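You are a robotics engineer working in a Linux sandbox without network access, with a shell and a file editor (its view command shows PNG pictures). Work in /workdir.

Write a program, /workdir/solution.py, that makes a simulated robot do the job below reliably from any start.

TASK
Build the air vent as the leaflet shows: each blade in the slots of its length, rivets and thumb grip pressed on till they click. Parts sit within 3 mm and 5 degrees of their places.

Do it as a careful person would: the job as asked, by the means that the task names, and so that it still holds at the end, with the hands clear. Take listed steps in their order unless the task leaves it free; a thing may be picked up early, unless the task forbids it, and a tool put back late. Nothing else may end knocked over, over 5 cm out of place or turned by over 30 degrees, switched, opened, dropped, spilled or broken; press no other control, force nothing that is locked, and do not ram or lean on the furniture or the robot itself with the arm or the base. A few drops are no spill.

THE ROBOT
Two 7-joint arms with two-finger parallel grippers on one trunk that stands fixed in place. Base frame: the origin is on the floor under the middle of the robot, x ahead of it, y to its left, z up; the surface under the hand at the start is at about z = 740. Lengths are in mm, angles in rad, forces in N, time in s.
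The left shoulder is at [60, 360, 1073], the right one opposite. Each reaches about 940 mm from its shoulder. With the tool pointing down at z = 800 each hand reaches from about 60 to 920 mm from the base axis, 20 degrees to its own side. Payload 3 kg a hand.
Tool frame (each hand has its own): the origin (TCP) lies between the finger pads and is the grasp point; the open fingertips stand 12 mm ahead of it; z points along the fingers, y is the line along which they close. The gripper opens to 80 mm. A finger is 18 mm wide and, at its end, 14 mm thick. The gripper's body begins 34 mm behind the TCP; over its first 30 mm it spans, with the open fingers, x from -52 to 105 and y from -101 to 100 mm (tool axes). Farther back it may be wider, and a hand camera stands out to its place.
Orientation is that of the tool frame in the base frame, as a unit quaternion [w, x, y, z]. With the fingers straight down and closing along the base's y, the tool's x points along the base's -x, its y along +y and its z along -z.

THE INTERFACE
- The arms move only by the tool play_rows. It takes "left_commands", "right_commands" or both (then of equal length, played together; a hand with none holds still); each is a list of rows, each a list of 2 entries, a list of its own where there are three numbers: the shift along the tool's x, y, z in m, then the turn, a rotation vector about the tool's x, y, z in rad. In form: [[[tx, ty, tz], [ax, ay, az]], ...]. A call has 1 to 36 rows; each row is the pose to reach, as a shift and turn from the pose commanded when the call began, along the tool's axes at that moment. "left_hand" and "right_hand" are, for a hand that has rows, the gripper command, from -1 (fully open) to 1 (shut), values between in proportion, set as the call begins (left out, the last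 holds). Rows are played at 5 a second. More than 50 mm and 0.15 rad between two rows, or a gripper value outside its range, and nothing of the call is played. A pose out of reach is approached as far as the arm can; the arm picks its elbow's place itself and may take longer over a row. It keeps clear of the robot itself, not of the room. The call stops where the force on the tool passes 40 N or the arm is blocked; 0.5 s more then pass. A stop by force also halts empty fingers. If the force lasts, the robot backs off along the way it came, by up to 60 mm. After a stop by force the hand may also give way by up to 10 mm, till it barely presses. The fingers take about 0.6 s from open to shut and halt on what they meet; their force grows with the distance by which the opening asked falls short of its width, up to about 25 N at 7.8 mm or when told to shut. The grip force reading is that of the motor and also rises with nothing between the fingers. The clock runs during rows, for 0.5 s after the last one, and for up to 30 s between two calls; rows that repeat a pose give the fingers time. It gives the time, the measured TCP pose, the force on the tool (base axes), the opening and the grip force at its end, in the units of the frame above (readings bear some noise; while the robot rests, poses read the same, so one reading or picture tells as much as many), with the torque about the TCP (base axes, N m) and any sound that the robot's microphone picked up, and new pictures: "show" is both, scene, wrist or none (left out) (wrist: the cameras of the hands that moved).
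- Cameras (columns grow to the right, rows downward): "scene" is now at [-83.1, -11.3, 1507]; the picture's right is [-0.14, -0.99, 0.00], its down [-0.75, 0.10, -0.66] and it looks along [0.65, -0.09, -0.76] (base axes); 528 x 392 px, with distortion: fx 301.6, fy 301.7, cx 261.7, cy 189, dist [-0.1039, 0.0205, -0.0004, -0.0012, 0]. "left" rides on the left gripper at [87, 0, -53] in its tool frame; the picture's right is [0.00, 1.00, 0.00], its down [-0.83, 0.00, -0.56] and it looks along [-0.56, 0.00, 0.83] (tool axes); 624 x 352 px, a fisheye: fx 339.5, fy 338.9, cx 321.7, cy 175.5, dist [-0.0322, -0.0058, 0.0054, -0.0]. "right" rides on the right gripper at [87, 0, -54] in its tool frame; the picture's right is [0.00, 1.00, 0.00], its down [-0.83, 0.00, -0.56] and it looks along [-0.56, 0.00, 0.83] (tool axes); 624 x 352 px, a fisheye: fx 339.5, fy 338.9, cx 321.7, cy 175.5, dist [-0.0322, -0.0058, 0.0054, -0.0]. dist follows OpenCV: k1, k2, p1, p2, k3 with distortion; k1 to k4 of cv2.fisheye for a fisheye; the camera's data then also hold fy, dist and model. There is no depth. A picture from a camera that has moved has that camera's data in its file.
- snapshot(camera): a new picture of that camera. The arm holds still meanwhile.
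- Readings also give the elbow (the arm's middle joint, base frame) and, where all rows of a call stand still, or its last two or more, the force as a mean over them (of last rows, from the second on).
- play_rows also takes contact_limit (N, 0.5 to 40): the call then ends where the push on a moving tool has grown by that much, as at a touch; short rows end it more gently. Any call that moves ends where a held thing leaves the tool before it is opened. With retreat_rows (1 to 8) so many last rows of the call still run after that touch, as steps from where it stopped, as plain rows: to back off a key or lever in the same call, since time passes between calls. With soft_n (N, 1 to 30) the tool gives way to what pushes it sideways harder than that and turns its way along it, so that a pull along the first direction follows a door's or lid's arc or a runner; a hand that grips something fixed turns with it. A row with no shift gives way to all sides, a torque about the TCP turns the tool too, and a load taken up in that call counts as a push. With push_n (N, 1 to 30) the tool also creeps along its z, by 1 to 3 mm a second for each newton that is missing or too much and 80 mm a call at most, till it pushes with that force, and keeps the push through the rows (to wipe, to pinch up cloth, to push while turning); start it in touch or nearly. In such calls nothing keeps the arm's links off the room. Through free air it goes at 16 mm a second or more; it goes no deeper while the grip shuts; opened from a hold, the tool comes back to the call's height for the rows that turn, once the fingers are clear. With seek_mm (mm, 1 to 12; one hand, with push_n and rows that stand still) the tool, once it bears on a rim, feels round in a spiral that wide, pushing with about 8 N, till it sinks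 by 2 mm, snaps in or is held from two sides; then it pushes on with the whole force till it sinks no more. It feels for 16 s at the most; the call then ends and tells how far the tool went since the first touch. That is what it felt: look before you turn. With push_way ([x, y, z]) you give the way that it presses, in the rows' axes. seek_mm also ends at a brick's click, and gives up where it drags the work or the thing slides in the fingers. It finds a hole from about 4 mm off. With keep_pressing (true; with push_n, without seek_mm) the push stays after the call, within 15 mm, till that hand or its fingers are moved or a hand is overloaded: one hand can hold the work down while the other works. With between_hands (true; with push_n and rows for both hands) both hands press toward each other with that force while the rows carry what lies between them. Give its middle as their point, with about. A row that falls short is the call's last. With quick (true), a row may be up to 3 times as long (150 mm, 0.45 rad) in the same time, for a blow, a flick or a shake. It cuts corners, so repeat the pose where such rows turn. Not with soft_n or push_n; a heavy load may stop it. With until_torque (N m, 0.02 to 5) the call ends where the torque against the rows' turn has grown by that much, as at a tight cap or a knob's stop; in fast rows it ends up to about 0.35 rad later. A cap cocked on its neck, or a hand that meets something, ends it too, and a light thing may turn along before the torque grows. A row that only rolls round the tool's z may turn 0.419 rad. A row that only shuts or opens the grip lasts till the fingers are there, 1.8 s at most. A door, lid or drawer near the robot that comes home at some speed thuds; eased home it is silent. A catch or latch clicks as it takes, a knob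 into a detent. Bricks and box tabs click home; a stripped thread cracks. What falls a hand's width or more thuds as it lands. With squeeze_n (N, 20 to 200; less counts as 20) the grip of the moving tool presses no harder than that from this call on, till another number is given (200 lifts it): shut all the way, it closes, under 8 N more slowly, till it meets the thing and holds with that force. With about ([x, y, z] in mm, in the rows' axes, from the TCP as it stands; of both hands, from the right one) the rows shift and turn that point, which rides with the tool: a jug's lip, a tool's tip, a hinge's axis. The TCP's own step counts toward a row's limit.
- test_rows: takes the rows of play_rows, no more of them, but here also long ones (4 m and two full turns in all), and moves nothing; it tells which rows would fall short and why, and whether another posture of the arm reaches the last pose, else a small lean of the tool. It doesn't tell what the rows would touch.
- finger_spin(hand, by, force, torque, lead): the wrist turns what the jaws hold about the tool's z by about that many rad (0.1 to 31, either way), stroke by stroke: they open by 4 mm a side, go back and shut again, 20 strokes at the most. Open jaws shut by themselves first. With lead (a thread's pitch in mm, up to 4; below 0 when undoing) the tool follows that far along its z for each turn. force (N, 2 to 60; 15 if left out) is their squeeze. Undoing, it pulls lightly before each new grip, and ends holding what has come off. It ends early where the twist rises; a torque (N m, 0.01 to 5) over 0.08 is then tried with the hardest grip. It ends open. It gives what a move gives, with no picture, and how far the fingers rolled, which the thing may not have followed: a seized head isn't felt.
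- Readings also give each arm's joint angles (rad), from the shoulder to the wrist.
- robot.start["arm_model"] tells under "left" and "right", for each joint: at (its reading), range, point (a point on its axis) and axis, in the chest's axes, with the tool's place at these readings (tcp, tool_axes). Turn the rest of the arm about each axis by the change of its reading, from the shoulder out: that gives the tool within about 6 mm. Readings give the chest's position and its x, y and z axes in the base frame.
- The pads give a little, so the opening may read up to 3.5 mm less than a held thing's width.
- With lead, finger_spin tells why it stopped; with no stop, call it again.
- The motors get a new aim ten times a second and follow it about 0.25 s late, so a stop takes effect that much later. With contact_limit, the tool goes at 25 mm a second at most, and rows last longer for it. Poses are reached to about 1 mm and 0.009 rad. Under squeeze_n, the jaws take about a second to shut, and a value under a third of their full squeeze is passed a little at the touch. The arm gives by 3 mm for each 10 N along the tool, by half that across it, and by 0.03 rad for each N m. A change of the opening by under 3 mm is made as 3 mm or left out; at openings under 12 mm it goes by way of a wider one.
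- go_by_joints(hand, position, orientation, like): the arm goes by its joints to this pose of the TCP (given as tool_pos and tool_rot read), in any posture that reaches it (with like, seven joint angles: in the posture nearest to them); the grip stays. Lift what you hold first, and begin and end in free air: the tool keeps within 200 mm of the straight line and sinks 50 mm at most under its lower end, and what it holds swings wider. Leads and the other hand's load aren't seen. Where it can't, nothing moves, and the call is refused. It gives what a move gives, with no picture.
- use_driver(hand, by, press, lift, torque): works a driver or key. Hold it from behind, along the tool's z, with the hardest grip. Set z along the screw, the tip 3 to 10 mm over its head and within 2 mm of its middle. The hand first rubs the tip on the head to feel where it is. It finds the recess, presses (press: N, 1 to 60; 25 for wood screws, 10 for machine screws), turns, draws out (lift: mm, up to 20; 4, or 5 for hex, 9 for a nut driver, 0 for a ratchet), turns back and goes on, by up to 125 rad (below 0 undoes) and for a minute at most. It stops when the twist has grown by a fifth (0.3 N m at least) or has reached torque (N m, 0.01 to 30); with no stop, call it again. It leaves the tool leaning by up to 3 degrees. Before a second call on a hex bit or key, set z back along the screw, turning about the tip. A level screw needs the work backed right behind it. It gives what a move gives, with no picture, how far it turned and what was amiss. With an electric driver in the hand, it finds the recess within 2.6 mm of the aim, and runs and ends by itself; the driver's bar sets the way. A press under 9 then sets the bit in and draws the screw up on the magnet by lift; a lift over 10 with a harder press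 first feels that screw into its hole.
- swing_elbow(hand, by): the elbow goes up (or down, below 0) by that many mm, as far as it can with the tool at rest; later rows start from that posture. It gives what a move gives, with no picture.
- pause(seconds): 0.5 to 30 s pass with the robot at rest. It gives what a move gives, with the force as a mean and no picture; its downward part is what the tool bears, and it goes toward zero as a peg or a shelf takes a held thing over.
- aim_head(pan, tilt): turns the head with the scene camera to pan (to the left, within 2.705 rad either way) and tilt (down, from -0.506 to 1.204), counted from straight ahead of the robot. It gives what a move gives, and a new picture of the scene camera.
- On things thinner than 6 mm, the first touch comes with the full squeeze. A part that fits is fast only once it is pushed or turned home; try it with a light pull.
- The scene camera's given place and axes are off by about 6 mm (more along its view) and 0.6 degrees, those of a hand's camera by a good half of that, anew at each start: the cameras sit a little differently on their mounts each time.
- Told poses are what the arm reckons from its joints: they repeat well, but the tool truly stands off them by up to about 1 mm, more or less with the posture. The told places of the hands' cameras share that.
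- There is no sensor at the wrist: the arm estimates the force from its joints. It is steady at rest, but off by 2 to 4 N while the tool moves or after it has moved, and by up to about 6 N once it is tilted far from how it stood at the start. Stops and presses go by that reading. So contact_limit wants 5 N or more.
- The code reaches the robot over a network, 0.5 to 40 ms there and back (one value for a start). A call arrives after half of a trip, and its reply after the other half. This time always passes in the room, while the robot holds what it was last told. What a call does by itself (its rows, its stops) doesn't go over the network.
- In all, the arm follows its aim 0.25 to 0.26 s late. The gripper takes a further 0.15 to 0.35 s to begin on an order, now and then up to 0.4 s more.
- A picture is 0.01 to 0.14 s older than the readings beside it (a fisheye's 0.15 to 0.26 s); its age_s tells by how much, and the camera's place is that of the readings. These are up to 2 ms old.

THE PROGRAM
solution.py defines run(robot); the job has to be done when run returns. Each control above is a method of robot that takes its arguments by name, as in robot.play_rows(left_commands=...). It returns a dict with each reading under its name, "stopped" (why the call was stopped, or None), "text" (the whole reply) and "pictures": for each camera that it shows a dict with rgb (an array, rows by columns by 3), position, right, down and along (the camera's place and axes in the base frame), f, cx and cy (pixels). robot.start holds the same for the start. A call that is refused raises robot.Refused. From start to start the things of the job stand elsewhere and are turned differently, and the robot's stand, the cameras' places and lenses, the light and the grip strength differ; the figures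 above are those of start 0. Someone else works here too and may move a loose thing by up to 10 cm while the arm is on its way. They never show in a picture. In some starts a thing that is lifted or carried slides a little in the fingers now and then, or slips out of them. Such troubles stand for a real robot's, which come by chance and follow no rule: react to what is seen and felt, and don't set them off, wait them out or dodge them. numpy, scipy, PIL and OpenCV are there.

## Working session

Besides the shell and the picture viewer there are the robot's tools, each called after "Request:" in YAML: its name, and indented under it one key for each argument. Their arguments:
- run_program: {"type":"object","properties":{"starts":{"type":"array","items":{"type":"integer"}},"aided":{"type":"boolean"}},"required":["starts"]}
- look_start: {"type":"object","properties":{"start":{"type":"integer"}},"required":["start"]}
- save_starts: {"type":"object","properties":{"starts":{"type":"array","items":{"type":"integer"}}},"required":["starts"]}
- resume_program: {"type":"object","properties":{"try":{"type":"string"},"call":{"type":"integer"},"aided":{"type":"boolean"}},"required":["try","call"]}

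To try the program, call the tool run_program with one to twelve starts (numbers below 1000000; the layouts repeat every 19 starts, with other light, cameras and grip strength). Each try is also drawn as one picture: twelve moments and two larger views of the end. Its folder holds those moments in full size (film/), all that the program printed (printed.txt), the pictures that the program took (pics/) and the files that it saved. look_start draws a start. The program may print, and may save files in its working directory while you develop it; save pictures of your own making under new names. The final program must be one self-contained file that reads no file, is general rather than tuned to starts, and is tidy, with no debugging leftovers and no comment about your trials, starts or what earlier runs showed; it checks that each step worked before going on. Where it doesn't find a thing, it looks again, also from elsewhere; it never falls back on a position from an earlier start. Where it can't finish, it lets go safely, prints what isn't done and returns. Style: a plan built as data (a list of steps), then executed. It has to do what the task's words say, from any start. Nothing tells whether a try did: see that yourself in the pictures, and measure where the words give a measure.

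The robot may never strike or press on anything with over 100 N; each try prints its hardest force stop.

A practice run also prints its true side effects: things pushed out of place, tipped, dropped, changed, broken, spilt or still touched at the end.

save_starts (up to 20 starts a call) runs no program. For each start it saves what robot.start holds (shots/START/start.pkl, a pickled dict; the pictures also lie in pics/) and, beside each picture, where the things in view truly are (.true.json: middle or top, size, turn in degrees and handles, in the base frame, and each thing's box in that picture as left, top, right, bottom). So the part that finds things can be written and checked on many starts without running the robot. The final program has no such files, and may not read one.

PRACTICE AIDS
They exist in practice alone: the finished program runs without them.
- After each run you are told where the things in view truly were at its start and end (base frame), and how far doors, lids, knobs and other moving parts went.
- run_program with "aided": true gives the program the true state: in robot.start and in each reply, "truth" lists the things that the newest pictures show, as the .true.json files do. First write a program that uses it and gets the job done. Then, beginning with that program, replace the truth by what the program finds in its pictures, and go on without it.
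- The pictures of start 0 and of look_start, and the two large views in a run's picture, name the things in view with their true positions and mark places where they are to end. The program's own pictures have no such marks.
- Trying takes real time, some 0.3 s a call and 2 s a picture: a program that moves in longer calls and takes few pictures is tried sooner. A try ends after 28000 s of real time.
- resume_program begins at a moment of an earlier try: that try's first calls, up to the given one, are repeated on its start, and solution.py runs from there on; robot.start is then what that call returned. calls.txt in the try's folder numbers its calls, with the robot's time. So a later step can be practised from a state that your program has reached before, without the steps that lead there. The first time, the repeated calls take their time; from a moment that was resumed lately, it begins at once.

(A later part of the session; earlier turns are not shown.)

```bash
cd /workdir; cat dev/src/30_shapes.py dev/src/35_kinds.py dev/src/40_sight.py
```

```text
# ---------------------------------------------------------------- outlines

@dataclass
class Outline:
    """Points on a thing's edges, each with its direction and the normals of the two faces that meet there."""
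    points: np.ndarray
    along: np.ndarray
    faces: np.ndarray
    sharp: np.ndarray
    bright: np.ndarray

    @staticmethod
    def edge(a, b, first, second, sharp=True, bright=False, step=2.0, trim=0.9):
        """An edge that is not sharp shows only as a silhouette; bright: the first face is the lighter side."""
        a, b = np.array(a, float), np.array(b, float)
        length = np.linalg.norm(b - a)
        count = max(1, round((length - 2 * trim) / step))
        spots = length / 2 + ((np.arange(count) + 0.5) / count - 0.5) * max(length - 2 * trim, 0)
        along = np.tile(unit(b - a), (count, 1))
        return Outline(a + spots[:, None] * along, along, np.tile(unit(np.array([first, second], float)), (count, 1, 1)),
                       np.full(count, sharp), np.full(count, bright))

    @staticmethod
    def join(pieces):
        return Outline(*(np.concatenate(column) for column in zip(*(vars(piece).values() for piece in pieces))))

    @staticmethod
    def rim(corners, z, up=1, **style):
        """The border of a level face; its corners run anticlockwise, or clockwise round an opening."""
        return Outline.join([Outline.edge((*a, z), (*b, z), up * Z, (b[1] - a[1], a[0] - b[0], 0), **style)
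                             for a, b in zip(corners, [*corners[1:], corners[0]])])

    @staticmethod
    def hole(x, y, z, radius, up=1):
        corners = [(x + radius * np.cos(a), y - radius * np.sin(a)) for a in np.arange(12) * np.pi / 6]
        return Outline.rim(corners, z, up, bright=True)

    @staticmethod
    def prism(corners, low, high, **style):
        pieces = [Outline.rim(corners, high, **style), Outline.rim(corners, low, -1, **style)]
        for before, corner, after in zip(*(np.roll(corners, k, axis=0) for k in (1, 0, -1))):
            first, second = (np.cross((*way, 0), Z) for way in (corner - before, after - corner))
            if np.cross(first, second)[2] > 0:
                pieces.append(Outline.edge((*corner, low), (*corner, high), first, second, **style))
        return Outline.join(pieces)

    @staticmethod
    def lathe(profile, sides=32):
        """A turned part; the profile lists (radius, z) from the bottom up."""
        normals = unit(np.array([(b[1] - a[1], 0, a[0] - b[0]) for a, b in itertools.pairwise(profile)]))
        half = turn(Z, np.pi / sides)[:3, :3]
        pieces = []
        for (r, z), (r2, z2), normal, following in zip(profile, profile[1:], normals, [*normals[1:], None]):
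            if z2 > z:
                pieces.append(Outline.edge((r, 0, z), (r2, 0, z2), half.T @ normal, half @ normal, False, step=1, trim=0.5))
            if following is not None and np.cross(following, normal)[1] > 0:
                pieces.append(Outline.edge((r2, -0.1, z2), (r2, 0.1, z2), normal, following, normal @ following < 0.3))
        return Outline.join([Outline.join(pieces).at(turn(Z, 2 * np.pi * k / sides)) for k in range(sides)])

    def at(self, t):
        axes = t[:3, :3].T
        return Outline(carry(t, self.points), self.along @ axes, self.faces @ axes, self.sharp, self.bright)

    def only(self, keep):
        return Outline(*(column[keep] for column in vars(self).values()))

    def turned_to(self, eyes):
        """Which points show from the places eyes (..., 3), leaving aside what may hide them."""
        facing = np.einsum('...nk,nfk->...nf', unit(eyes[..., None, :] - self.points), self.faces)
        silhouette = (facing[..., 0] > 0) != (facing[..., 1] > 0)
        crease = self.sharp & (facing.min(axis=-1) > 0.17)
        return np.where(self.bright, facing[..., 0] > 0.05, silhouette | crease)

    def outward(self):
        """The way out of the first face across the edge."""
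        first, second = self.faces[:, 0], self.faces[:, 1]
        return unit(second - first * (first * second).sum(axis=1, keepdims=True))


def finger_outline(opening):
    """The edges of the dark pads and of the metal behind them, as the hand's own camera sees them."""
    pieces = []
    for s in (-1, 1):
        inner, joint, outer = (s * (opening / 2 + depth) for depth in (1.0, 9.02, 13.9))
        front, root, tip = 9.6, -5.4, 8.33
        pieces += [Outline.edge((front, joint, root), (front, joint, tip), X, -s * Y, bright=True, step=1, trim=1.5),
                   Outline.edge((front, joint, root), (-front, joint, root), -Z, -s * Y, bright=True, step=1, trim=2),
                   Outline.edge((front, inner, tip), (front, joint, tip), X, Z, step=1),
                   Outline.edge((9.92, joint, tip), (9.92, outer, tip), X, Z, step=1),
                   Outline.edge((9.92, outer, root), (9.92, outer, tip), X, s * Y, step=1, trim=1.5),
                   Outline.edge((-front, inner, root), (-front, joint, root), -Z, -X, step=1, trim=1.5)]
    return Outline.join(pieces)


# ---------------------------------------------------------------- the things

@dataclass(eq=False)
class Kind:
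    """A sort of thing: x runs along it and z points up once it is built in."""
    name: str
    colour: str
    blocks: Blocks
    outline: Outline
    rests: list
    twins: list = field(default_factory=lambda: [np.eye(4), turn(Z, np.pi)])


@dataclass(eq=False)
class Thing:
    """local is its pose on its base: another thing, a hand, or None for the table."""
    kind: Kind
    local: np.ndarray
    base: object = None

    @property
    def pose(self):
        return self.local if self.base is None else self.base.pose @ self.local

    @property
    def blocks(self):
        return self.kind.blocks.at(self.pose)

    def rebase(self, base):
        self.local, self.base = self.pose if base is None else inverse(base.pose) @ self.pose, base


def resting(height, tip=np.eye(4)):
    return shift(z=TABLE + height) @ tip


def oblong(x, y):
    return np.array([(x, -y), (x, y), (-x, y), (-x, -y)], float)


def mirrored(half):
    """A closed profile from its right half, listed from the bottom up."""
    return np.array([*half, *((-x, y) for x, y in reversed(half))], float)


def column(radius, low, high):
    across, wide = radius * np.cos(np.pi / 8), radius * np.sin(np.pi / 8)
    slab = Blocks.of(((-across, -wide, low), (across, wide, high)))
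    return Blocks.join([slab.at(turn(Z, k * np.pi / 4)) for k in range(4)])


TAPER = 0.2
SLOT_ROWS = (60, 40, 20, 0, -20, -40, -60)
RACK_ROWS = (-78, -52, -26, 0, 26, 52, 78)
ON_SIDE = turn(X, np.pi / 2)


def blade_length(row):
    return round(161 + 2 * TAPER * row)


def on_side_bar(side, y, z=0.0):
    """A pose on the middle line of one of the frame's two slotted bars, with x along the bar."""
    return flat(side * (81 + TAPER * y), y, z, np.arctan2(1, side * TAPER))


def frame_kind():
    def trapezium(x, y):
        return mirrored([(x - TAPER * y, -y), (x + TAPER * y, y)])

    slots = [(x + TAPER * row, row + y) for row in SLOT_ROWS[::-1]
             for x, y in ((71.54, -2.3), (81.1, -2.3), (81.1, 2.3), (72.46, 2.3))]
    opening = mirrored([(72 - 76 * TAPER, -76), *slots, (72 + 76 * TAPER, 76)])[::-1]
    outline = Outline.join([Outline.rim(opening, 0, bright=True, trim=1.5, step=2.5),
                            Outline.rim(trapezium(90.2, 83.1), 0, bright=True, trim=3, step=3),
                            Outline.rim(trapezium(96.3, 89.4), -12.2, bright=True, trim=3, step=3),
                            *(Outline.hole(*on_side_bar(s, y)[:2, 3], 0, 2.87) for s in (-1, 1) for y in (-74, 74))])
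    bar = Blocks.of(((-83, -8.8, -14), (83, 8.8, 0)), ((-88, -15, -14), (88, 15, -12.3)))
    ends = Blocks.of(((-105, 76, -14), (105, 83, 0)), ((-73, -83, -14), (73, -76, 0)))
    pins = [Blocks.of(((-2, -2, 0), (2, 2, 6))).at(on_side_bar(s, y)) for s in (-1, 1) for y in (-30, 30)]
    blocks = Blocks.join([bar.at(on_side_bar(-1, 0)), bar.at(on_side_bar(1, 0)), ends, *pins])
    return Kind('frame', 'pale', blocks, outline, [resting(14)], [np.eye(4)])


def blade_kind(row):
    silver = row == 0
    end = blade_length(row) / 2
    body, tab = end - 10, 3.0
    nub = [(16.5, 10), (16.5, 13), (13.5, 13), (13.5, 10)] if silver else []
    profile = mirrored([(body, -10), (body, -tab), (end, -tab), (end, tab), (body, tab), (body, 10), *nub])
    boxes = [((-body, -2, -10), (body, 2, 10)), ((-end, -2, -tab), (end, 2, tab))]
    boxes += [((s * 13.5, -2, 10), (s * 16.5, 2, 13)) for s in (-1, 1) if silver]
    return Kind(f'{"silver" if silver else "black"} {blade_length(row)} mm blade', 'pale' if silver else 'black',
                Blocks.of(*boxes), Outline.prism(profile, -2, 2, step=1.5).at(ON_SIDE), [resting(2, ON_SIDE)])


def rail_kind():
    holes = [Outline.hole(x, 0, up * 4.5, 3.0, up) for x in (-75.5, -30.6, 30.6, 75.5) for up in (-1, 1)]
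    return Kind('keeper rail', 'pale', Blocks.of(((-83, -8, -4.5), (83, 8, 4.5))),
                Outline.join([Outline.prism(oblong(83, 8), -4.5, 4.5), *holes]), [resting(4.5), resting(8, ON_SIDE)])


def rivet_kind():
    profile = [(0, -19), (1.2, -19), (2.5, -16), (2.5, -5), (6.5, -5), (6.5, 4), (5.5, 5), (0, 5)]
    return Kind('rivet', 'pale', Blocks.join([column(6.5, -5, 5), column(2.5, -18, -5)]), Outline.lathe(profile),
                [resting(6.5, ON_SIDE), resting(5, turn(X, np.pi))], [turn(Z, k * np.pi / 12) for k in range(24)])


def grip_kind():
    profile = mirrored([(2.2, -1), (2.2, -7), (3.2, -8), (6.5, -8), (6.5, 7), (5.5, 8)])
    blocks = Blocks.of(((-13, -6.3, -1), (13, 6.3, 7.6)), *(((-13, s * 2.4, -8), (13, s * 6.5, -1)) for s in (-1, 1)))
    return Kind('thumb grip', 'red', blocks, Outline.prism(profile, -13, 13, step=1).at(turn(Z, np.pi / 2) @ ON_SIDE),
                [resting(6.5, ON_SIDE), resting(8), resting(8, turn(X, np.pi)), resting(13, turn(Y, np.pi / 2))])


def wooden_kind(name, x, y, height):
    return Kind(name, 'wood', Blocks.of(((-x, -y, 0), (x, y, height))), Outline.prism(oblong(x, y), 0, height),
                [resting(0)])


def leaflet_kind():
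    lean = turn(Y, -np.pi / 3)
    sheet = Outline.rim(oblong(149.7, 208.2) + (149.7, 0), 0, bright=True, step=5, trim=5).at(lean)
    blocks = Blocks.join([Blocks.of(((0, -210, -8), (302, 210, 0))).at(lean), Blocks.of(((0, -212, -9), (185, 212, -2)))])
    return Kind('leaflet', 'pale', blocks, sheet, [resting(8.8)], [np.eye(4)])


FRAME, RAIL, RIVET, GRIP, LEAFLET = frame_kind(), rail_kind(), rivet_kind(), grip_kind(), leaflet_kind()
BLADES = {row: blade_kind(row) for row in SLOT_ROWS}
RACK, STAND = wooden_kind('blade rack', 60, 93, 8), wooden_kind('rivet stand', 72, 20, 20)


# ---------------------------------------------------------------- seeing

FREE, FIRM = 1e3, 1e-4
TABLE_COLOUR = np.array([26, 42, 34], np.float32)
COLOURS = ('table', 'pale', 'wood', 'red', 'black')


def ramp(value, low, high):
    return np.clip((value - low) / (high - low), 0, 1)


class Guess:
    """A pose and how far it may be off: along and about the axes that it is given in."""

    def __init__(self, value, spread=(FIRM,) * 6):
        self.pose = self.prior = value
        self.spread = np.array(spread, float)

    def move(self, step):
        self.pose = pose(self.pose[:3, 3] + step[:3], Rotation.from_rotvec(step[3:]).as_matrix() @ self.pose[:3, :3])

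    def offset(self):
        return np.r_[self.pose[:3, 3] - self.prior[:3, 3],
                     Rotation.from_matrix(self.pose[:3, :3] @ self.prior[:3, :3].T).as_rotvec()]


def placed(chain):
    return functools.reduce(np.matmul, (guess.pose for guess in chain), np.eye(4))


class View:
    """A picture of a hand's camera, with the tool pose that it was taken from and the blocks that ride in it."""

    def __init__(self, picture, tool, mount, screens):
        self.rgb = np.asarray(picture['rgb'])
        self.smooth = cv2.GaussianBlur(self.rgb.astype(np.float32), (0, 0), 0.65)
        self.focal = np.array([picture['f'], picture['fy']])
        self.middle = np.array([picture['cx'], picture['cy']])
        self.bend = np.r_[1, picture['dist']][::-1]
        self.tool = Guess(tool, (0.4, 0.4, 0.4, 0.0015, 0.0015, 0.0015))
        self.chain = (self.tool, mount)
        self.screens = screens

    @property
    def camera(self):
        return placed(self.chain)

    def pixels(self, points):
        local = carry(inverse(self.camera), points)
        radius = np.hypot(local[..., 0], local[..., 1]) + 1e-9
        angle = np.minimum(np.arctan2(radius, local[..., 2]), 1.3)
        return local[..., :2] * (angle * np.polyval(self.bend, angle ** 2) / radius)[..., None] * self.focal + self.middle

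    def holds(self, pixels, border=4):
        return np.all((pixels > border) & (pixels < np.array(self.rgb.shape[1::-1]) - 1 - border), axis=-1)

    def sample(self, image, pixels):
        grid = pixels.astype(np.float32).reshape(len(pixels), -1, 2)
        values = cv2.remap(image, grid, None, cv2.INTER_LINEAR, borderMode=cv2.BORDER_REPLICATE)
        return values.reshape(*pixels.shape[:-1], -1)

    def across(self, points, along, outward):
        """The pixels of edge points, and the edges' outward normals in the picture."""
        pixels = self.pixels(points)
        normals = unit(self.pixels(points + 0.1 * along) - pixels)[..., ::-1] * (-1, 1)
        side = ((self.pixels(points + 0.1 * outward) - pixels) * normals).sum(axis=-1, keepdims=True)
        return pixels, np.where(side < 0, -normals, normals)

    def slopes(self):
        """The picture's gradients along columns and rows, as shares of its brightness."""
        soft = cv2.GaussianBlur(self.smooth, (0, 0), 0.9)
        level = soft.mean(axis=2, keepdims=True) + 20
        return [np.ascontiguousarray(np.gradient(soft, axis=axis) / level) for axis in (1, 0)]

    def colours(self):
        """How much each pixel looks like each of the COLOURS, judged against the green of the table."""
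        r, g, b = self.smooth.transpose(2, 0, 1)
        green = (g > 1.25 * r) & (g > b) & (g < 110) & (g > 12)
        even = self.smooth * (TABLE_COLOUR / np.median(self.smooth[green], axis=0) if green.any() else 1)
        near = [cv2.resize(cv2.GaussianBlur(image.astype(np.float32)[::4, ::4], (0, 0), 7), green.shape[::-1])
                for image in (even[..., 1] * green / TABLE_COLOUR[1], green)]
        r, g, b = even.transpose(2, 0, 1) * (near[1] + 0.02) / (near[0] + 0.02) + 1
        warmth, greenness = (r - b) / (r + b), (g - r) / (g + r)
        return np.stack([ramp(greenness, 0.03, 0.09) * ramp(g, 110, 85) * ramp(g, 16, 24) * ramp(g - b, -8, -2),
                         ramp(np.minimum(r, b), 46, 70) * ramp(np.abs(warmth), 0.24, 0.16),
                         ramp(warmth, 0.14, 0.28) * ramp(r / g, 1.8, 1.55) * ramp(r, 22, 36),
                         ramp(r / g, 1.5, 1.8) * ramp(r, 22, 40),
                         np.maximum(ramp(g, 32, 22), ramp(greenness, 0.13, 0.06) * ramp(g, 80, 60)) * ramp(warmth, 0.3, 0.2)],
                        axis=-1).astype(np.float32)


class Sighting:
    """An outline in a view; chain places it, blocks are its own body and screens the other things in the way."""

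    def __init__(self, view, outline, chain, blocks=None, screens=()):
        self.view, self.outline, self.chain, self.blocks, self.screens = view, outline, chain, blocks, list(screens)
        self.shown = self.found = self.marks = self.normals = None

    def showing(self, own=True):
        """The part of the outline that the camera should see."""
        here, eye = placed(self.chain), self.view.camera[:3, 3]
        outline = self.outline.only(self.view.holds(self.view.pixels(carry(here, self.outline.points))))
        if own:
            outline = outline.only(outline.turned_to(carry(inverse(here), eye)))
        for screens in self.screens + ([self.blocks.at(here)] if own and self.blocks else []):
            outline = outline.only(~screens.hide(eye, carry(here, outline.points)))
        return outline

    def measure(self, reach):
        """Finds each point's edge in the picture, within reach pixels."""
        self.shown = self.showing()
        if not len(self.shown.points):
            self.found, self.marks, self.normals = np.zeros(0, bool), np.zeros((0, 2)), np.zeros((0, 2))
            return
        outline = self.shown.at(placed(self.chain))
        pixels, self.normals = self.view.across(outline.points, outline.along, outline.outward())
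        spots = np.arange(-reach - 1, reach + 1.01, 0.25)
        grid = pixels[:, None] + spots[:, None] * self.normals[:, None]
        sideways = self.normals[:, None, ::-1] * (-1, 1)
        colours = np.mean([self.view.sample(self.view.smooth, grid + k * sideways) for k in (-1.2, 0, 1.2)], axis=0)
        fall, spots = colours[:, :-4] - colours[:, 4:], spots[2:-2]
        steep = np.where(outline.bright[:, None], fall.mean(axis=2), np.sqrt((fall ** 2).mean(axis=2)))
        share = steep / (colours[:, 2:-2].mean(axis=2) + 20)
        peaks = (steep[:, 1:-1] >= steep[:, :-2]) & (steep[:, 1:-1] > steep[:, 2:]) & (share[:, 1:-1] > 0.045)
        merit = peaks * np.tanh(share[:, 1:-1] / 0.15) * np.exp(-0.5 * (spots[1:-1] / reach) ** 2)
        best, rows = merit.argmax(axis=1) + 1, np.arange(len(pixels))
        before, top, after = (steep[rows, best + k] for k in (-1, 0, 1))
        spot = spots[best] + 0.25 * np.clip(0.5 * (before - after) / (before - 2 * top + after - 1e-9), -1, 1)
        self.found, self.marks = merit.max(axis=1) > 0, pixels + spot[:, None] * self.normals

    def misses(self):
        points = carry(placed(self.chain), self.shown.points[self.found])
        return ((self.view.pixels(points) - self.marks[self.found]) * self.normals[self.found]).sum(axis=1)

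    def slopes(self, free):
        """How the misses change with each of the free guesses."""
        points = carry(placed(self.chain), self.shown.points[self.found])
        pixels = self.view.pixels(points)
        pull = np.stack([((self.view.pixels(points + 0.01 * axis) - pixels) * self.normals[self.found]).sum(axis=1)
                         for axis in (X, Y, Z)], axis=1) / 0.01
        slopes = np.zeros((len(points), len(free), 6))
        for sign, chain in ((1, self.chain), (-1, self.view.chain)):
            for k, guess in enumerate(chain):
                if guess in free:
                    axes, middle = placed(chain[:k])[:3, :3], placed(chain[:k + 1])[:3, 3]
                    slopes[:, free.index(guess)] += sign * np.hstack([pull @ axes, np.cross(points - middle, pull) @ axes])
        return slopes.reshape(len(points), 6 * len(free))

    def agreement(self, poses):
        """How well the picture's edges bear out each of these poses of the chain's last guess."""
        poses = placed(self.chain[:-1]) @ poses
        rolls = np.ptp(poses[:, :3, :3], axis=0).max() > 0.5
        outline = self.showing(own=not rolls)
        outline = outline.only(np.random.default_rng(0).permutation(len(outline.points))[:700 if rolls else 220])
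        if len(outline.points) < 8:
            return np.zeros(len(poses))
        scores = []
        for batch in np.array_split(poses, len(poses) // 500 + 1):
            axes, middles = batch[:, :3, :3], batch[:, None, :3, 3]
            pixels, normals = self.view.across(outline.points @ axes.swapaxes(1, 2) + middles,
                                               outline.along @ axes.swapaxes(1, 2), outline.outward() @ axes.swapaxes(1, 2))
            rise = sum(self.view.sample(slope, pixels) * normals[..., k, None] for k, slope in enumerate(self.view.slopes))
            share = np.where(outline.bright, -rise.mean(axis=2), np.sqrt((rise ** 2).mean(axis=2)))
            shows = outline.turned_to(((self.view.camera[:3, 3] - middles) @ axes)[:, 0]) if rolls else np.ones(share.shape)
            scores.append((np.tanh(share / 0.15) * shows * self.view.holds(pixels)).sum(axis=1) / (shows.sum(axis=1) + 5))
        return np.concatenate(scores)


def support(sightings):
    """The share of the outlines that lies on edges of the pictures."""
    return sum((np.abs(s.misses()) < 1).sum() for s in sightings) / max(sum(len(s.found) for s in sightings), 12)


def fit(sightings, free, reaches=(3.5, 2.5, 1.5, 1.5)):
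    """Moves the free guesses till the outlines lie on the pictures' edges."""
    trust = np.concatenate([guess.spread for guess in free]) ** -2.0
    for reach in reaches:
        for sighting in sightings:
            sighting.measure(reach)
        for _ in range(3):
            misses = np.concatenate([sighting.misses() for sighting in sightings])
            slopes = np.vstack([sighting.slopes(free) for sighting in sightings])
            weighted = slopes.T / (1 + (misses / (0.35 * reach)) ** 2)
            offsets = np.concatenate([guess.offset() for guess in free])
            steps = np.linalg.solve(weighted @ slopes + np.diag(trust), -weighted @ misses - trust * offsets)
            for guess, step in zip(free, steps.reshape(-1, 6)):
                guess.move(step)


def spots(reach, step):
    return np.arange(-np.floor(reach / step), np.floor(reach / step) + 1) * step


def scan(sightings, guess, *ranges):
    """Moves the guess to the best of a grid of steps, with one range of values for each of its six ways."""
    steps = np.stack(np.meshgrid(*ranges, indexing='ij'), axis=-1).reshape(-1, 6).astype(float)
    poses = np.tile(guess.pose, (len(steps), 1, 1))
    poses[:, :3, 3] += steps[:, :3]
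    poses[:, :3, :3] = Rotation.from_rotvec(steps[:, 3:]).as_matrix() @ guess.pose[:3, :3]
    scores = np.mean([sighting.agreement(poses) for sighting in sightings], axis=0)
    guess.pose = poses[scores.argmax()]
    return scores.max()


class Plan:
    """The table from above between two corners, pieced together from views; rows run along x."""

    def __init__(self, views, low, high, cell=2.5, screens=None):
        self.low, self.cell = np.array(low[:2], float), cell
        lines = [np.arange(a, b, cell) for a, b in zip(self.low, high)]
        self.points = np.stack(np.meshgrid(*lines, [TABLE + 7], indexing='ij'), axis=-1)[:, :, 0]
        best = np.zeros(self.points.shape[:2])
        self.colours = np.zeros((*best.shape, len(COLOURS)), np.float32)
        coarse = self.points[::2, ::2]
        for view in views:
            eye, pixels = view.camera[:3, 3], view.pixels(self.points)
            blocks = Blocks.join([view.screens.grown(3), screens] if screens else [view.screens.grown(3)])
            hidden = np.float32(blocks.hide(eye, coarse.reshape(-1, 3))).reshape(coarse.shape[:2])
            merit = view.holds(pixels) * (cv2.resize(hidden, best.shape[::-1]) == 0) / np.linalg.norm(self.points - eye, axis=-1)
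            self.colours[merit > best] = view.sample(view.colours, pixels)[merit > best]
            best = np.maximum(best, merit)
        self.open = best > 0

    def footprint(self, blocks, low, shape):
        image = np.zeros(shape, np.uint8)
        for corners in blocks.corners():
            cells = np.round((corners[:, 1::-1] - low[::-1]) / self.cell * 16).astype(np.int32)
            cv2.fillConvexPoly(image, cv2.convexHull(cells), 1, shift=4)
        return image > 0

    def cover(self, blocks):
        self.open &= ~self.footprint(blocks, self.low, self.open.shape)

    def layer(self, colour):
        return self.colours[..., COLOURS.index(colour)] * self.open

    def match(self, colour, inside, around, yaws):
        """The best place for a shape of that colour with none of it around: its score (up to 1) and pose."""
        layer = self.layer(colour)
        if colour == 'wood':
            layer = cv2.morphologyEx(layer, cv2.MORPH_CLOSE, np.ones((round(18 / self.cell) | 1,) * 2))
        layer = np.where(self.open, layer, 0.1).astype(np.float32)
        half = int(np.linalg.norm(Blocks.join([inside, around]).corners()[..., :2], axis=-1).max() / self.cell) + 1
        best = (-1.0, np.eye(4))
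        for yaw in yaws:
            core, near, ring = (self.footprint(blocks.at(turn(Z, yaw)), np.full(2, -half * self.cell), (2 * half + 1,) * 2)
                                for blocks in (inside, inside.grown(3), around))
            ring &= ~near
            scores = cv2.filter2D(layer, -1, np.float32(core / core.sum() - 1.5 * ring / ring.sum()),
                                  borderType=cv2.BORDER_CONSTANT)
            cell = np.unravel_index(scores.argmax(), scores.shape)
            best = max(best, (scores[cell], flat(*self.points[cell][:2], 0, yaw)), key=lambda entry: entry[0])
        return best

    def find(self, kind, rest):
        """The best place for such a thing that lies so."""
        blocks = kind.blocks.at(rest)
        yaws = np.linspace(0, 2 * np.pi, int(max(24, np.abs(blocks.corners()[..., :2]).max())), endpoint=False)
        score, place = self.match(kind.colour, blocks, blocks.grown(9), yaws if kind in (FRAME, RIVET) else yaws[yaws < np.pi])
        return score, place @ rest

    def table_ends(self):
        """The low and high corner of what shows as table."""
        table = self.layer('table') > 0.5
        xs, ys = self.points[table.sum(axis=1) * self.cell > 90, 0, 0], self.points[0, table.sum(axis=0) * self.cell > 90, 1]
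        return np.array([xs[0], ys[0]]), np.array([xs[-1], ys[-1]])

    def clutter(self, area=9000, height=45):
        """Blocks round the large patches that are neither table nor covered."""
        patches = cv2.morphologyEx(np.uint8(self.open & (self.layer('table') < 0.5)), cv2.MORPH_OPEN, np.ones((3, 3)))
        count, labels, stats, _ = cv2.connectedComponentsWithStats(patches)
        found = [self.points[labels == k] for k in range(1, count) if stats[k, cv2.CC_STAT_AREA] * self.cell ** 2 > area]
        return [Blocks.of(((*p.min(axis=0)[:2], TABLE), (*p.max(axis=0)[:2], TABLE + height), 4)) for p in found]
```

```bash
cd /workdir; cat dev/src/50_hand.py dev/src/60_bench.py
```

```text
# ---------------------------------------------------------------- the hands

STILL = [[0.0, 0.0, 0.0], [0.0, 0.0, 0.0]]
GIVE = 0.3


class Hand:
    """One arm with its gripper and camera."""

    def __init__(self, robot, side):
        start = robot.start
        self.robot, self.side = robot, side
        self.arm = Arm(start['arm_model'][side], pose(start['chest position'], np.array(start['chest axes']).T))
        self.note(start)
        self.aim = self.pose
        self.told_mount = inverse(self.pose) @ self.told_camera(start['pictures'][side])
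        self.mount = Guess(self.told_mount, (3, 3, 3, 0.005, 0.005, 0.005))
        self.load = None
        self.parked = False

    @staticmethod
    def told_camera(picture):
        return pose(picture['position'], squared_up(np.array([picture[way] for way in ('right', 'down', 'along')]).T))

    def note(self, reply):
        w, x, y, z = reply[f'{self.side}_tool_rot']
        self.pose = pose(reply[f'{self.side}_tool_pos'], Rotation.from_quat([x, y, z, w]).as_matrix())
        self.joints = np.array(reply[f'{self.side}_joint angles'])
        self.opening = reply[f'{self.side}_width']
        self.force = np.array(reply[f'{self.side}_ft_force'])
        self.stopped, self.text = reply['stopped'], reply['text']

    def blocks(self, opening=None):
        """The hand with what it holds, in the tool's frame."""
        blocks = hand_blocks(self.opening if opening is None else opening)
        return Blocks.join([blocks, self.load.kind.blocks.at(self.load.local)]) if self.load else blocks

    def body(self):
        """The whole arm as it stands."""
        links = self.arm.links(self.joints[None])
        return Blocks.join([self.blocks().at(self.pose), Blocks(links.poses[0], links.halves, links.radii)])

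    def play(self, poses, **options):
        """Goes through the poses; tells whether it got to the end."""
        self.parked = False
        for first in range(0, len(poses), 36):
            batch = poses[first:first + 36]
            steps = [step_between(self.aim, goal) for goal in batch]
            rows = [[(step[:3] / 1000).tolist(), step[3:].tolist()] for step in steps]
            self.note(self.robot.play_rows(**{f'{self.side}_commands': rows}, **options))
            distance, angle = apart(self.pose, batch[-1])
            if self.stopped or distance > 12 or angle > 0.1:
                self.aim = self.pose
                return False
            self.aim = batch[-1]
        return True

    def move(self, goal, speed=80):
        if not self.play(between(self.aim, goal, speed / 5, 0.1)):
            raise Trouble(f'the {self.side} hand was stopped: {self.stopped or "out of reach"}')

    def settle(self, goal, within=0.35, lever=60):
        """Goes to the goal and takes out what the arm misses it by; lever weighs the angle."""
        self.move(goal, 40)
        for _ in range(4):
            self.wait(0.5)
            miss = step_between(self.pose, goal)
            if max(np.linalg.norm(miss[:3]), lever * np.linalg.norm(miss[3:])) < within:
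                break
            self.move(self.aim @ nudge(0.7 * miss))

    def feel(self, way, speed=4.0, limit=6):
        """Creeps along way (a shift in the base frame); tells whether it touched something."""
        return not self.play(between(self.aim, pose(way) @ self.aim, speed / 5, 0.1), contact_limit=limit)

    def press(self, force, seconds=2.0, **options):
        """Pushes straight down with that force."""
        self.note(self.robot.play_rows(**{f'{self.side}_commands': [STILL] * round(5 * seconds)}, push_n=force,
                                       push_way=(-self.aim[2, :3]).tolist(), **options))
        self.aim = self.pose if self.stopped else lifted(self.pose, -GIVE * force)

    def fingers(self, opening):
        self.note(self.robot.play_rows(**{f'{self.side}_commands': [STILL],
                                          f'{self.side}_hand': float(np.clip(1 - opening / 40, -1, 1))}))
        if self.stopped:
            self.aim = self.pose

    def wait(self, seconds):
        self.note(self.robot.pause(seconds=seconds))

    def swing(self, goal, joints):
        """Goes to the goal by a straight way of the joints."""
        self.parked = False
        x, y, z, w = Rotation.from_matrix(goal[:3, :3]).as_quat().tolist()
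        try:
            self.note(self.robot.go_by_joints(hand=self.side, position=goal[:3, 3].tolist(), orientation=[w, x, y, z],
                                              like=joints.tolist()))
        except self.robot.Refused as refusal:
            raise Trouble(f'the {self.side} arm refused a move: {refusal}') from None
        self.aim = self.pose if self.stopped else goal
        if self.stopped:
            raise Trouble(f'the {self.side} hand was stopped: {self.stopped}')

    def look(self, others=()):
        """A view from where the hand stands, once it is at rest; others are more blocks in the way."""
        self.wait(0.8)
        picture = self.robot.snapshot(camera=self.side)['pictures'][self.side]
        tool = self.told_camera(picture) @ inverse(self.told_mount)
        return View(picture, tool, self.mount, Blocks.join([finger_blocks(self.opening).grown(0.7).at(tool), *others]))


# ---------------------------------------------------------------- the bench

ON_TABLE = (FREE, FREE, 0.25, 0.001, 0.001, FREE)
LOOSE = ((RAIL, 2), (GRIP, 1), (RIVET, 4))
TRAVEL_GAP = 14.0


def walls(back, left):
    return Blocks.of(((-200, -1500, TABLE - 60), (1500, 1500, TABLE)), ((back, -1500, TABLE), (back + 99, 1500, 1900)),
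                     ((150, left, TABLE), (1500, left + 99, 1900)))


class Bench:
    """What is known of the table and the things on it, and the moving and looking that rest on that."""

    def __init__(self, robot):
        self.hands = [Hand(robot, side) for side in ('left', 'right')]
        self.room = walls(1500, 1500)
        self.ends = (np.array([160, -1100]), np.array([1300, 900]))
        self.clutter = []
        self.things = []

    def other(self, hand):
        return self.hands[1 - self.hands.index(hand)]

    def all(self, kind):
        return [thing for thing in self.things if thing.kind is kind]

    @property
    def frame(self):
        return self.all(FRAME)[0]

    def lying(self, leave=()):
        """The blocks of everything on the table."""
        return [*self.clutter, *(thing.blocks.grown(4 if thing.kind is LEAFLET else 0) for thing in self.things
                                 if thing not in leave and thing.base not in self.hands)]

    def obstacles(self, leave=()):
        return Blocks.join([self.room, *self.lying(leave)])

    # -- moving

    def gaps(self, hand, joints, tools=None):
        """How clear the arm is, as it is now, of the things and of the other arm in these postures."""
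        tools = hand.arm.chain(joints)[0] if tools is None else tools
        moving = Blocks.join([hand.blocks().at(tools), hand.arm.links(joints)])
        return moving.gap(Blocks.join([self.obstacles(), self.other(hand).body().grown(3)]))

    def way_is_clear(self, hand, start, end):
        shares = np.linspace(0, 1, int(np.abs(end - start).max() / 0.03) + 3)[:, None]
        joints = start + shares * (end - start)
        tools = hand.arm.chain(joints)[0]
        places = tools[:, :3, 3]
        if (np.linalg.norm(places - places[0] - shares * (places[-1] - places[0]), axis=1).max() > 160
                or places[:, 2].min() < places[[0, -1], 2].min() - 35):
            return False
        gaps = self.gaps(hand, joints, tools)
        return bool(np.all(gaps >= np.minimum(TRAVEL_GAP, np.minimum(gaps[0] - 1 + 40 * shares, gaps[-1] - 1 + 40 * (1 - shares))[:, 0])))

    def route(self, hand, goal, joints):
        """Stops (pose, joints) on a clear way to the goal."""
        if self.way_is_clear(hand, hand.joints, joints):
            return [(goal, joints)]
        inward = [np.r_[unit(hand.arm.shoulder[:2] - end[:2, 3]), 0] for end in (hand.pose, goal)]
        stops = np.array([lifted(pose(way * back) @ end, up) for end, way in zip((hand.pose, goal), inward)
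                          for up, back in ((50, 0), (100, 60), (30, 110), (200, 130))]
                         + [tool_pose((x, y * hand.arm.shoulder[1], z), 0) for x, y, z in ((480, 0.7, 1020), (520, 0.2, 980))]
                         + [self.parking(hand)])
        postures, room = hand.arm.solve(stops)
        nodes = [(hand.pose, hand.joints), *zip(stops[room > 0], postures[room > 0]), (goal, joints)]
        queue, reached = [(0.0, (0,))], set()
        while queue:
            length, path = heapq.heappop(queue)
            last = path[-1]
            if last in reached or len(path) > 1 and not self.way_is_clear(hand, nodes[path[-2]][1], nodes[last][1]):
                continue
            if last == len(nodes) - 1:
                return [nodes[k] for k in path[1:]]
            reached.add(last)
            for k, (_, posture) in enumerate(nodes):
                heapq.heappush(queue, (length + 0.2 + np.linalg.norm((posture - nodes[last][1])[:6]), (*path, k)))
        return None

    def travel(self, hand, goal, joints=None):
        if joints is None:
            (joints,), (room,) = hand.arm.solve([goal])
            if room < 0:
                raise Trouble(f'a pose is out of the {hand.side} arm\'s reach')
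        stops = self.route(hand, goal, joints)
        if stops is None and not self.other(hand).parked and not self.other(hand).load:
            self.park(self.other(hand), patient=False)
            stops = self.route(hand, goal, joints)
        if stops is None:
            raise Trouble(f'the {hand.side} arm has no clear way')
        for stop in stops:
            hand.swing(*stop)

    @staticmethod
    def parking(hand):
        return tool_pose((430, hand.arm.shoulder[1], 1220), 0)

    def park(self, hand, patient=True):
        if not hand.parked:
            if patient:
                self.travel(hand, self.parking(hand))
            else:
                for stop in self.route(hand, self.parking(hand), hand.arm.solve([self.parking(hand)])[0][0]) or ():
                    hand.swing(*stop)
            hand.parked = apart(hand.pose, self.parking(hand))[0] < 10

    # -- looking

    def look(self, hand):
        """A view from where the hand stands."""
        other = self.other(hand)
        links = other.arm.links(other.joints[None])
        return hand.look([hand_blocks(other.opening).at(other.pose), Blocks(links.poses[0], links.halves, links.radii)])

    def viewpoints(self, hand, target, distance, pitch=-0.3, unlike=()):
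        """Poses and postures, the best first, from which the hand's camera sees target; unlike lists views to differ from."""
        ways = np.array([(yaw, tilt, far) for yaw in np.arange(16) * np.pi / 8 for tilt in (-0.55, -0.3, 0, 0.3) for far in (1, 1.4)])
        tools = np.array([viewing_pose(target, distance * far, yaw, tilt) for yaw, tilt, far in ways])
        joints, room = hand.arm.solve(tools)
        eyes = (tools @ CAMERA_MOUNT)[:, :3, 3]
        screens = Blocks.join([*(thing.blocks for thing in self.all(LEAFLET)), self.other(hand).body()])
        cost = (np.abs(ways[:, 1] - pitch) + 2 * (ways[:, 2] - 1) + 0.08 * np.abs(joints - hand.joints).sum(axis=1)
                + 2 * np.maximum(0.3 - room, 0))
        for view in unlike:
            cost += 1.5 * np.maximum(tools[:, :3, 1] @ view.tool.pose[:3, 1], 0)
        usable = (room > 0.05) & (self.gaps(hand, joints, tools) > TRAVEL_GAP + 4) & ~screens.hide(lifted(pose(target), 15)[:3, 3], eyes)
        return [(cost[k], tools[k], joints[k]) for k in np.argsort(cost) if usable[k]]

    def look_at(self, target, distance, hand=None, **wishes):
        """A view of target by that hand, or else by the free hand that has the best one."""
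        for clearing in (False, True):
            hands = [hand] if hand else [free for free in self.hands if not free.load]
            if clearing:
                for idle in self.hands:
                    if idle is not hand and not idle.load:
                        self.park(idle)
            options = [(*option, free) for free in hands for option in self.viewpoints(free, target, distance, **wishes)[:1]]
            if options:
                cost, tool, joints, looker = min(options, key=lambda option: option[0])
                if clearing or cost < 1.5 or self.other(looker).parked:
                    self.travel(looker, tool, joints)
                    return self.look(looker)
        raise Trouble('there is no place to look from')

    def sightings(self, thing, chain, views):
        others = [*self.lying([thing]), *(hand.load.blocks for hand in self.hands if hand.load and hand.load is not thing)]
        screens = [Blocks.join(others)] if others else []
        return [Sighting(view, thing.kind.outline, chain, thing.kind.blocks, [view.screens, *screens]) for view in views]

    def refine(self, thing, views, reach=3.0):
        """Fits a thing that lies on the table to the views, within reach of where it is thought to be; gives the support."""
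        guess = Guess(thing.pose, ON_TABLE)
        sightings = self.sightings(thing, (guess,), views)
        size = np.abs(thing.kind.blocks.corners()).max()
        step = max(reach / 7, 1.3 * min(np.linalg.norm(view.camera[:3, 3] - thing.pose[:3, 3]) for view in views) / 340)
        scan(sightings, guess, spots(reach, step), spots(reach, step), [0], [0], [0], spots(1.4 * reach, step) / size)
        fit(sightings, [guess])
        return support(sightings), guess.pose

    # -- getting to know the table

    def overview(self):
        """Views of the whole table."""
        views = []
        for hand in self.hands:
            self.park(self.other(hand))
            for x, y, z, pitch in ((470, 0.8, 1080, 0.05), (450, 0.8, 1060, -0.4), (520, 0.15, 1060, -0.3)):
                self.travel(hand, tool_pose((x, y * hand.arm.shoulder[1], z), 0, pitch))
                views.append(self.look(hand))
        return views

    def chart_room(self, views):
        """Finds the walls and the leaflets."""
        low, high = Plan(views, (160, -1100), (1300, 900), 5).table_ends()
        self.room, self.ends = walls(*(high - 8)), (low + 6, high - 10)
        plan = Plan(views, *self.ends, 4)
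        self.things = [thing for thing in self.things if thing.kind is not LEAFLET]
        for _ in range(2):
            score, place = plan.match('pale', Blocks.of(((4, -208, 0), (24, 208, 0))), Blocks.of(((-14, -228, 0), (6, 228, 0))),
                                      spots(0.25, 0.02))
            if score > 0.6:
                guess = Guess(place @ LEAFLET.rests[0], (FREE, FREE, 1, FIRM, FIRM, FREE))
                sightings = [Sighting(view, LEAFLET.outline, (guess,), screens=[view.screens]) for view in views]
                scan(sightings, guess, spots(8, 1.5), spots(24, 2), [0], [0], [0], spots(0.02, 0.01))
                fit(sightings, [guess], (5, 3, 2))
                self.things.append(Thing(LEAFLET, guess.pose))
                plan.cover(LEAFLET.blocks.at(guess.pose).grown(10))

    def plan(self, views, leave=(), middle=None, reach=0, cell=2.5):
        """A plan of the table, or of a part of it, with the known things covered."""
        low, high = self.ends
        if middle is not None:
            low, high = np.maximum(low, middle[:2] - reach), np.minimum(high, middle[:2] + reach)
        screens = [*(thing.blocks.grown(6) for thing in self.all(LEAFLET)), *(h.load.blocks for h in self.hands if h.load)]
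        plan = Plan(views, low, high, cell, Blocks.join(screens) if screens else None)
        for blocks in self.lying(leave):
            plan.cover(blocks.grown(5))
        return plan

    def chart(self, plan, wanted):
        """Adds the best finds of the plan till there are so many things of each kind."""
        for kind, count in wanted:
            while len(self.all(kind)) < count:
                score, place = plan.find(kind, kind.rests[0])
                if score < 0.4:
                    break
                self.things.append(Thing(kind, place))
                plan.cover(Blocks.of(((-100, -100, 0), (100, 100, 0))).at(place) if kind is RACK else kind.blocks.at(place).grown(8))

    def calibrate(self, hand, views):
        """Finds how the camera truly sits, from the hand's open fingers and, if that is known, the frame."""
        fingers = finger_outline(hand.opening)
        offset, told = Guess(np.eye(4)), Guess(hand.told_mount)
        hand.mount.pose = told.pose
        scan([Sighting(view, fingers.at(inverse(told.pose)), (view.tool, told, offset)) for view in views[:2]], offset,
             spots(7, 0.6), spots(7, 0.6), spots(13, 1.0), [0], [0], [0])
        hand.mount.pose = told.pose @ inverse(offset.pose)
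        sightings, free = [Sighting(view, fingers, (view.tool,)) for view in views], [hand.mount]
        if self.all(FRAME):
            self.frame.local = self.refine(self.frame, views, 9)[1]
            guess = Guess(self.frame.pose, (FREE, FREE, 0.3, FIRM, FIRM, FREE))
            sightings += self.sightings(self.frame, (guess,), views)
            free += [guess, *(view.tool for view in views)]
        fit(sightings, free, (5, 3.5, 2.5, 1.5, 1.5))
        if self.all(FRAME):
            self.frame.local = guess.pose
        return support(sightings)

    def survey(self):
        views = self.overview()
        for hand in self.hands:
            self.calibrate(hand, [view for view in views if view.chain[1] is hand.mount])
        self.chart_room(views)
        self.chart(self.plan(views, cell=4), ((FRAME, 1), (RACK, 1), (STAND, 1)))
        for hand in self.hands[::-1]:
            self.park(self.other(hand))
            close = []
            for _ in range(3):
                close.append(self.look_at(self.frame.pose[:3, 3], 240, hand, unlike=close))
            self.calibrate(hand, close)
        self.chart_room(views)
        self.things = [thing for thing in self.things if thing.kind in (LEAFLET, FRAME)]
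        plan = self.plan(views)
        self.chart(plan, ((RACK, 1), (STAND, 1)))
        self.clutter = plan.clutter()
        for blocks in self.clutter:
            plan.cover(blocks.grown(5))
        self.chart(plan, LOOSE)
```

```bash
cd /workdir; cat dev/rec.py dev/dv.py dev/e3.py
```

```text
# ---- development wrapper
import pickle, time, sys, os
np.set_printoptions(suppress=True, precision=2, linewidth=200)
class Rec:
    def __init__(s, robot):
        s.r = robot; s.start = robot.start; s.Refused = robot.Refused; s.f = open('calls.pkl', 'wb'); s.n = 0; s.last = robot.start; s.truth = {}
        pickle.dump(('start', {}, s.slim(robot.start)), s.f)
    def slim(s, rep):
        rep = dict(rep)
        if rep.get('pictures'):
            rep['pictures'] = {k: {**p, 'rgb': cv2.imencode('.png', np.asarray(p['rgb']))[1]} for k, p in rep['pictures'].items()}
        return rep
    def __getattr__(s, name):
        def call(**kw):
            s.n += 1
            try: rep = getattr(s.r, name)(**kw)
            except s.Refused as e:
                pickle.dump((name, kw, str(e)), s.f); s.f.flush(); raise
            pickle.dump((name, kw, s.slim(rep)), s.f); s.f.flush(); s.last = rep
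            return rep
        return call
def extra(text):
    return [l for l in text.split('head pan, tilt')[-1].split('\n')[1:] if l.strip()]
def describe(bench):
    for t in bench.things: print(t.kind.name, t.pose[:3, 3].round(1), round(np.degrees(heading(t.pose[:3, 2 if t.kind is RIVET else 0])), 1), end='; ')
    print()
import sys,pickle,glob,os,time; sys.path.insert(0,'/workdir/dev')
from lib import *
import lib
from vis import save,tile,load
np.set_printoptions(suppress=True,linewidth=200,precision=2)
def calls(run):
    f=open(f'/workdir/runs/{run}/calls.pkl','rb'); out=[]
    while True:
        try: n,kw,rep=pickle.load(f)
        except EOFError: return out
        if isinstance(rep,dict) and rep.get('pictures'):
            for p in rep['pictures'].values(): p['rgb']=cv2.imdecode(p['rgb'],1)
        out.append((n,kw,rep))
class Fake:
    class Refused(Exception): pass
    def __init__(s,start): s.start=start
def views(run):
    cs=calls(run); r=Fake(cs[0][2]); H={h:Hand(r,h) for h in('left','right')}; V=[]
    for i,(n,kw,rep) in enumerate(cs[1:],1):
        if not isinstance(rep,dict): continue
        if 'left_width' in rep:
            for h in H.values(): h.note(rep)
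        if n=='snapshot' and kw['camera'] in H:
            h=H[kw['camera']]; p=rep['pictures'][h.side]; tool=h.told_camera(p)@inverse(h.told_mount)
            v=View(p,tool,h.mount,finger_blocks(h.opening).grown(0.7).at(tool)); v.side=h.side; v.opening=h.opening; v.call=i; V.append(v)
    return H,V
def plane(v,T,xr,yr,res,img=None):
    xs=np.arange(xr[0],xr[1]+1e-9,res); ys=np.arange(yr[1],yr[0]-1e-9,-res)
    P=carry(T,np.stack([*np.meshgrid(xs,ys),np.zeros((len(ys),len(xs)))],-1)); uv=v.pixels(P).astype(np.float32)
    return cv2.remap(v.rgb if img is None else img,uv,None,cv2.INTER_CUBIC)
def bright(im,g=0.65): return (255*(im/255.)**g).astype(np.uint8)
def overlay(S,k=2,crop=True,pad=25,g=0.65):
    v=S[0].view; im=bright(cv2.resize(v.rgb,None,fx=k,fy=k,interpolation=cv2.INTER_CUBIC),g); U=[]
    for s in S:
        if s.shown is None: s.measure(1.5)
        if not len(s.found): continue
        uv=v.pixels(carry(placed(s.chain),s.shown.points)); good=s.found.copy(); good[s.found]=abs(s.misses())<1; U.append(uv)
        for u,gd in zip(uv,good):
            c=tuple(int(round((x+.5)*k-.5)) for x in u); cv2.rectangle(im,c,(c[0]+1,c[1]+1) if k>2 else c,(0,255,0) if gd else (255,0,0),-1)
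    if crop and U:
        U=np.vstack(U); a=np.maximum(U.min(0)-pad,0)*k; b=(U.max(0)+pad)*k; im=im[int(a[1]):int(b[1]),int(a[0]):int(b[0])]
    return im[::-1,::-1].copy()
LAY=pickle.load(open('/workdir/dev/layouts.pkl','rb'))
def run(robot):
    robot = Rec(robot); bench = Bench(robot); t0 = time.process_time()
    L, R = bench.hands
    bench.survey(); describe(bench); print(bench.ends, [b.corners()[0][[0, 7], :2].ravel() for b in bench.clutter], time.process_time() - t0)
    for h in bench.hands: print(h.side, h.mount.offset() * [1, 1, 1, 1e3, 1e3, 1e3])
    def go(h, T):
        try: bench.travel(h, T); return True
        except Trouble as e: print(e, T[:3, 3]); return False
    K = flat(559, 382, 740, np.radians(-102)); FL = bench.frame.pose
    rack = bench.all(RACK)[0]; rack.local = K
    blades = [Thing(BLADES[r], shift(0, y, 18), rack) for r, y in zip((20, -40, 60, 0, -60, 40, -20), RACK_ROWS)]; bench.things += blades
    for yaw, pitch, d, at in ((-0.21, -0.45, 200, (0, 0, 20)), (-0.21, 0.1, 200, (0, 0, 20)), (-0.21, 0.3, 140, (50, -70, 20)), (-1.78, 0, 170, (-50, 0, 20)), (1.36, 0, 170, (50, 0, 20)), (-1.0, 0, 160, (-50, -70, 20)), (-1.78, -0.5, 150, (-50, 0, 20))):
        if go(L, viewing_pose(carry(K, at), d, yaw, pitch)): L.look()
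    B = K @ shift(z=18); G = tool_pose((0, 0, 10 - 9 + 12.4), 0)
    L.fingers(12)
    go(L, lifted(B @ G, 50)); L.settle(lifted(B @ G, 16)); L.look()
    print('touch', L.feel(-16 * Z), L.pose[:3, 3]); L.fingers(0); print(L.opening, robot.last['left_gripper_force']); L.look()
    blades[3].rebase(L); L.load = blades[3]
    L.move(lifted(L.aim, 50), 40); L.look()
    go(L, tool_pose((520, 100, 900), 0.0)); L.look()
    for at, d, yaw, pitch in (((520, 100, 885), 260, 1.57, 0.95), ((450, 100, 885), 200, 1.3, 0.85), ((590, 100, 885), 200, 1.8, 0.85)):
        if go(R, viewing_pose(at, d, yaw, pitch)): R.look()
    bench.park(R)
    seat = FL @ turn(Z, np.pi) @ shift(z=-3)
    go(L, lifted(seat @ G, 70)); L.look(); L.settle(lifted(seat @ G, 18)); L.look()
    for k in range(8):
        t = L.feel(-3 * Z, 2.5); print(t, step_between(seat @ G, L.pose) * [1, 1, 1, 1e3, 1e3, 1e3], L.force, extra(L.text))
        if t: break
    L.look(); L.fingers(8); print(L.opening); blades[3].rebase(bench.frame); L.load = None; L.look(); L.move(lifted(L.aim, 60), 30); L.look()
    for yaw, pitch, d, at in ((0.91, 0.2, 170, (0, 0, 0)), (0.91, 0.2, 140, (70, 0, 0)), (-0.66, -0.3, 140, (70, 0, 0))):
        if go(L, viewing_pose(carry(FL, at), d, yaw, pitch)): L.look()
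```

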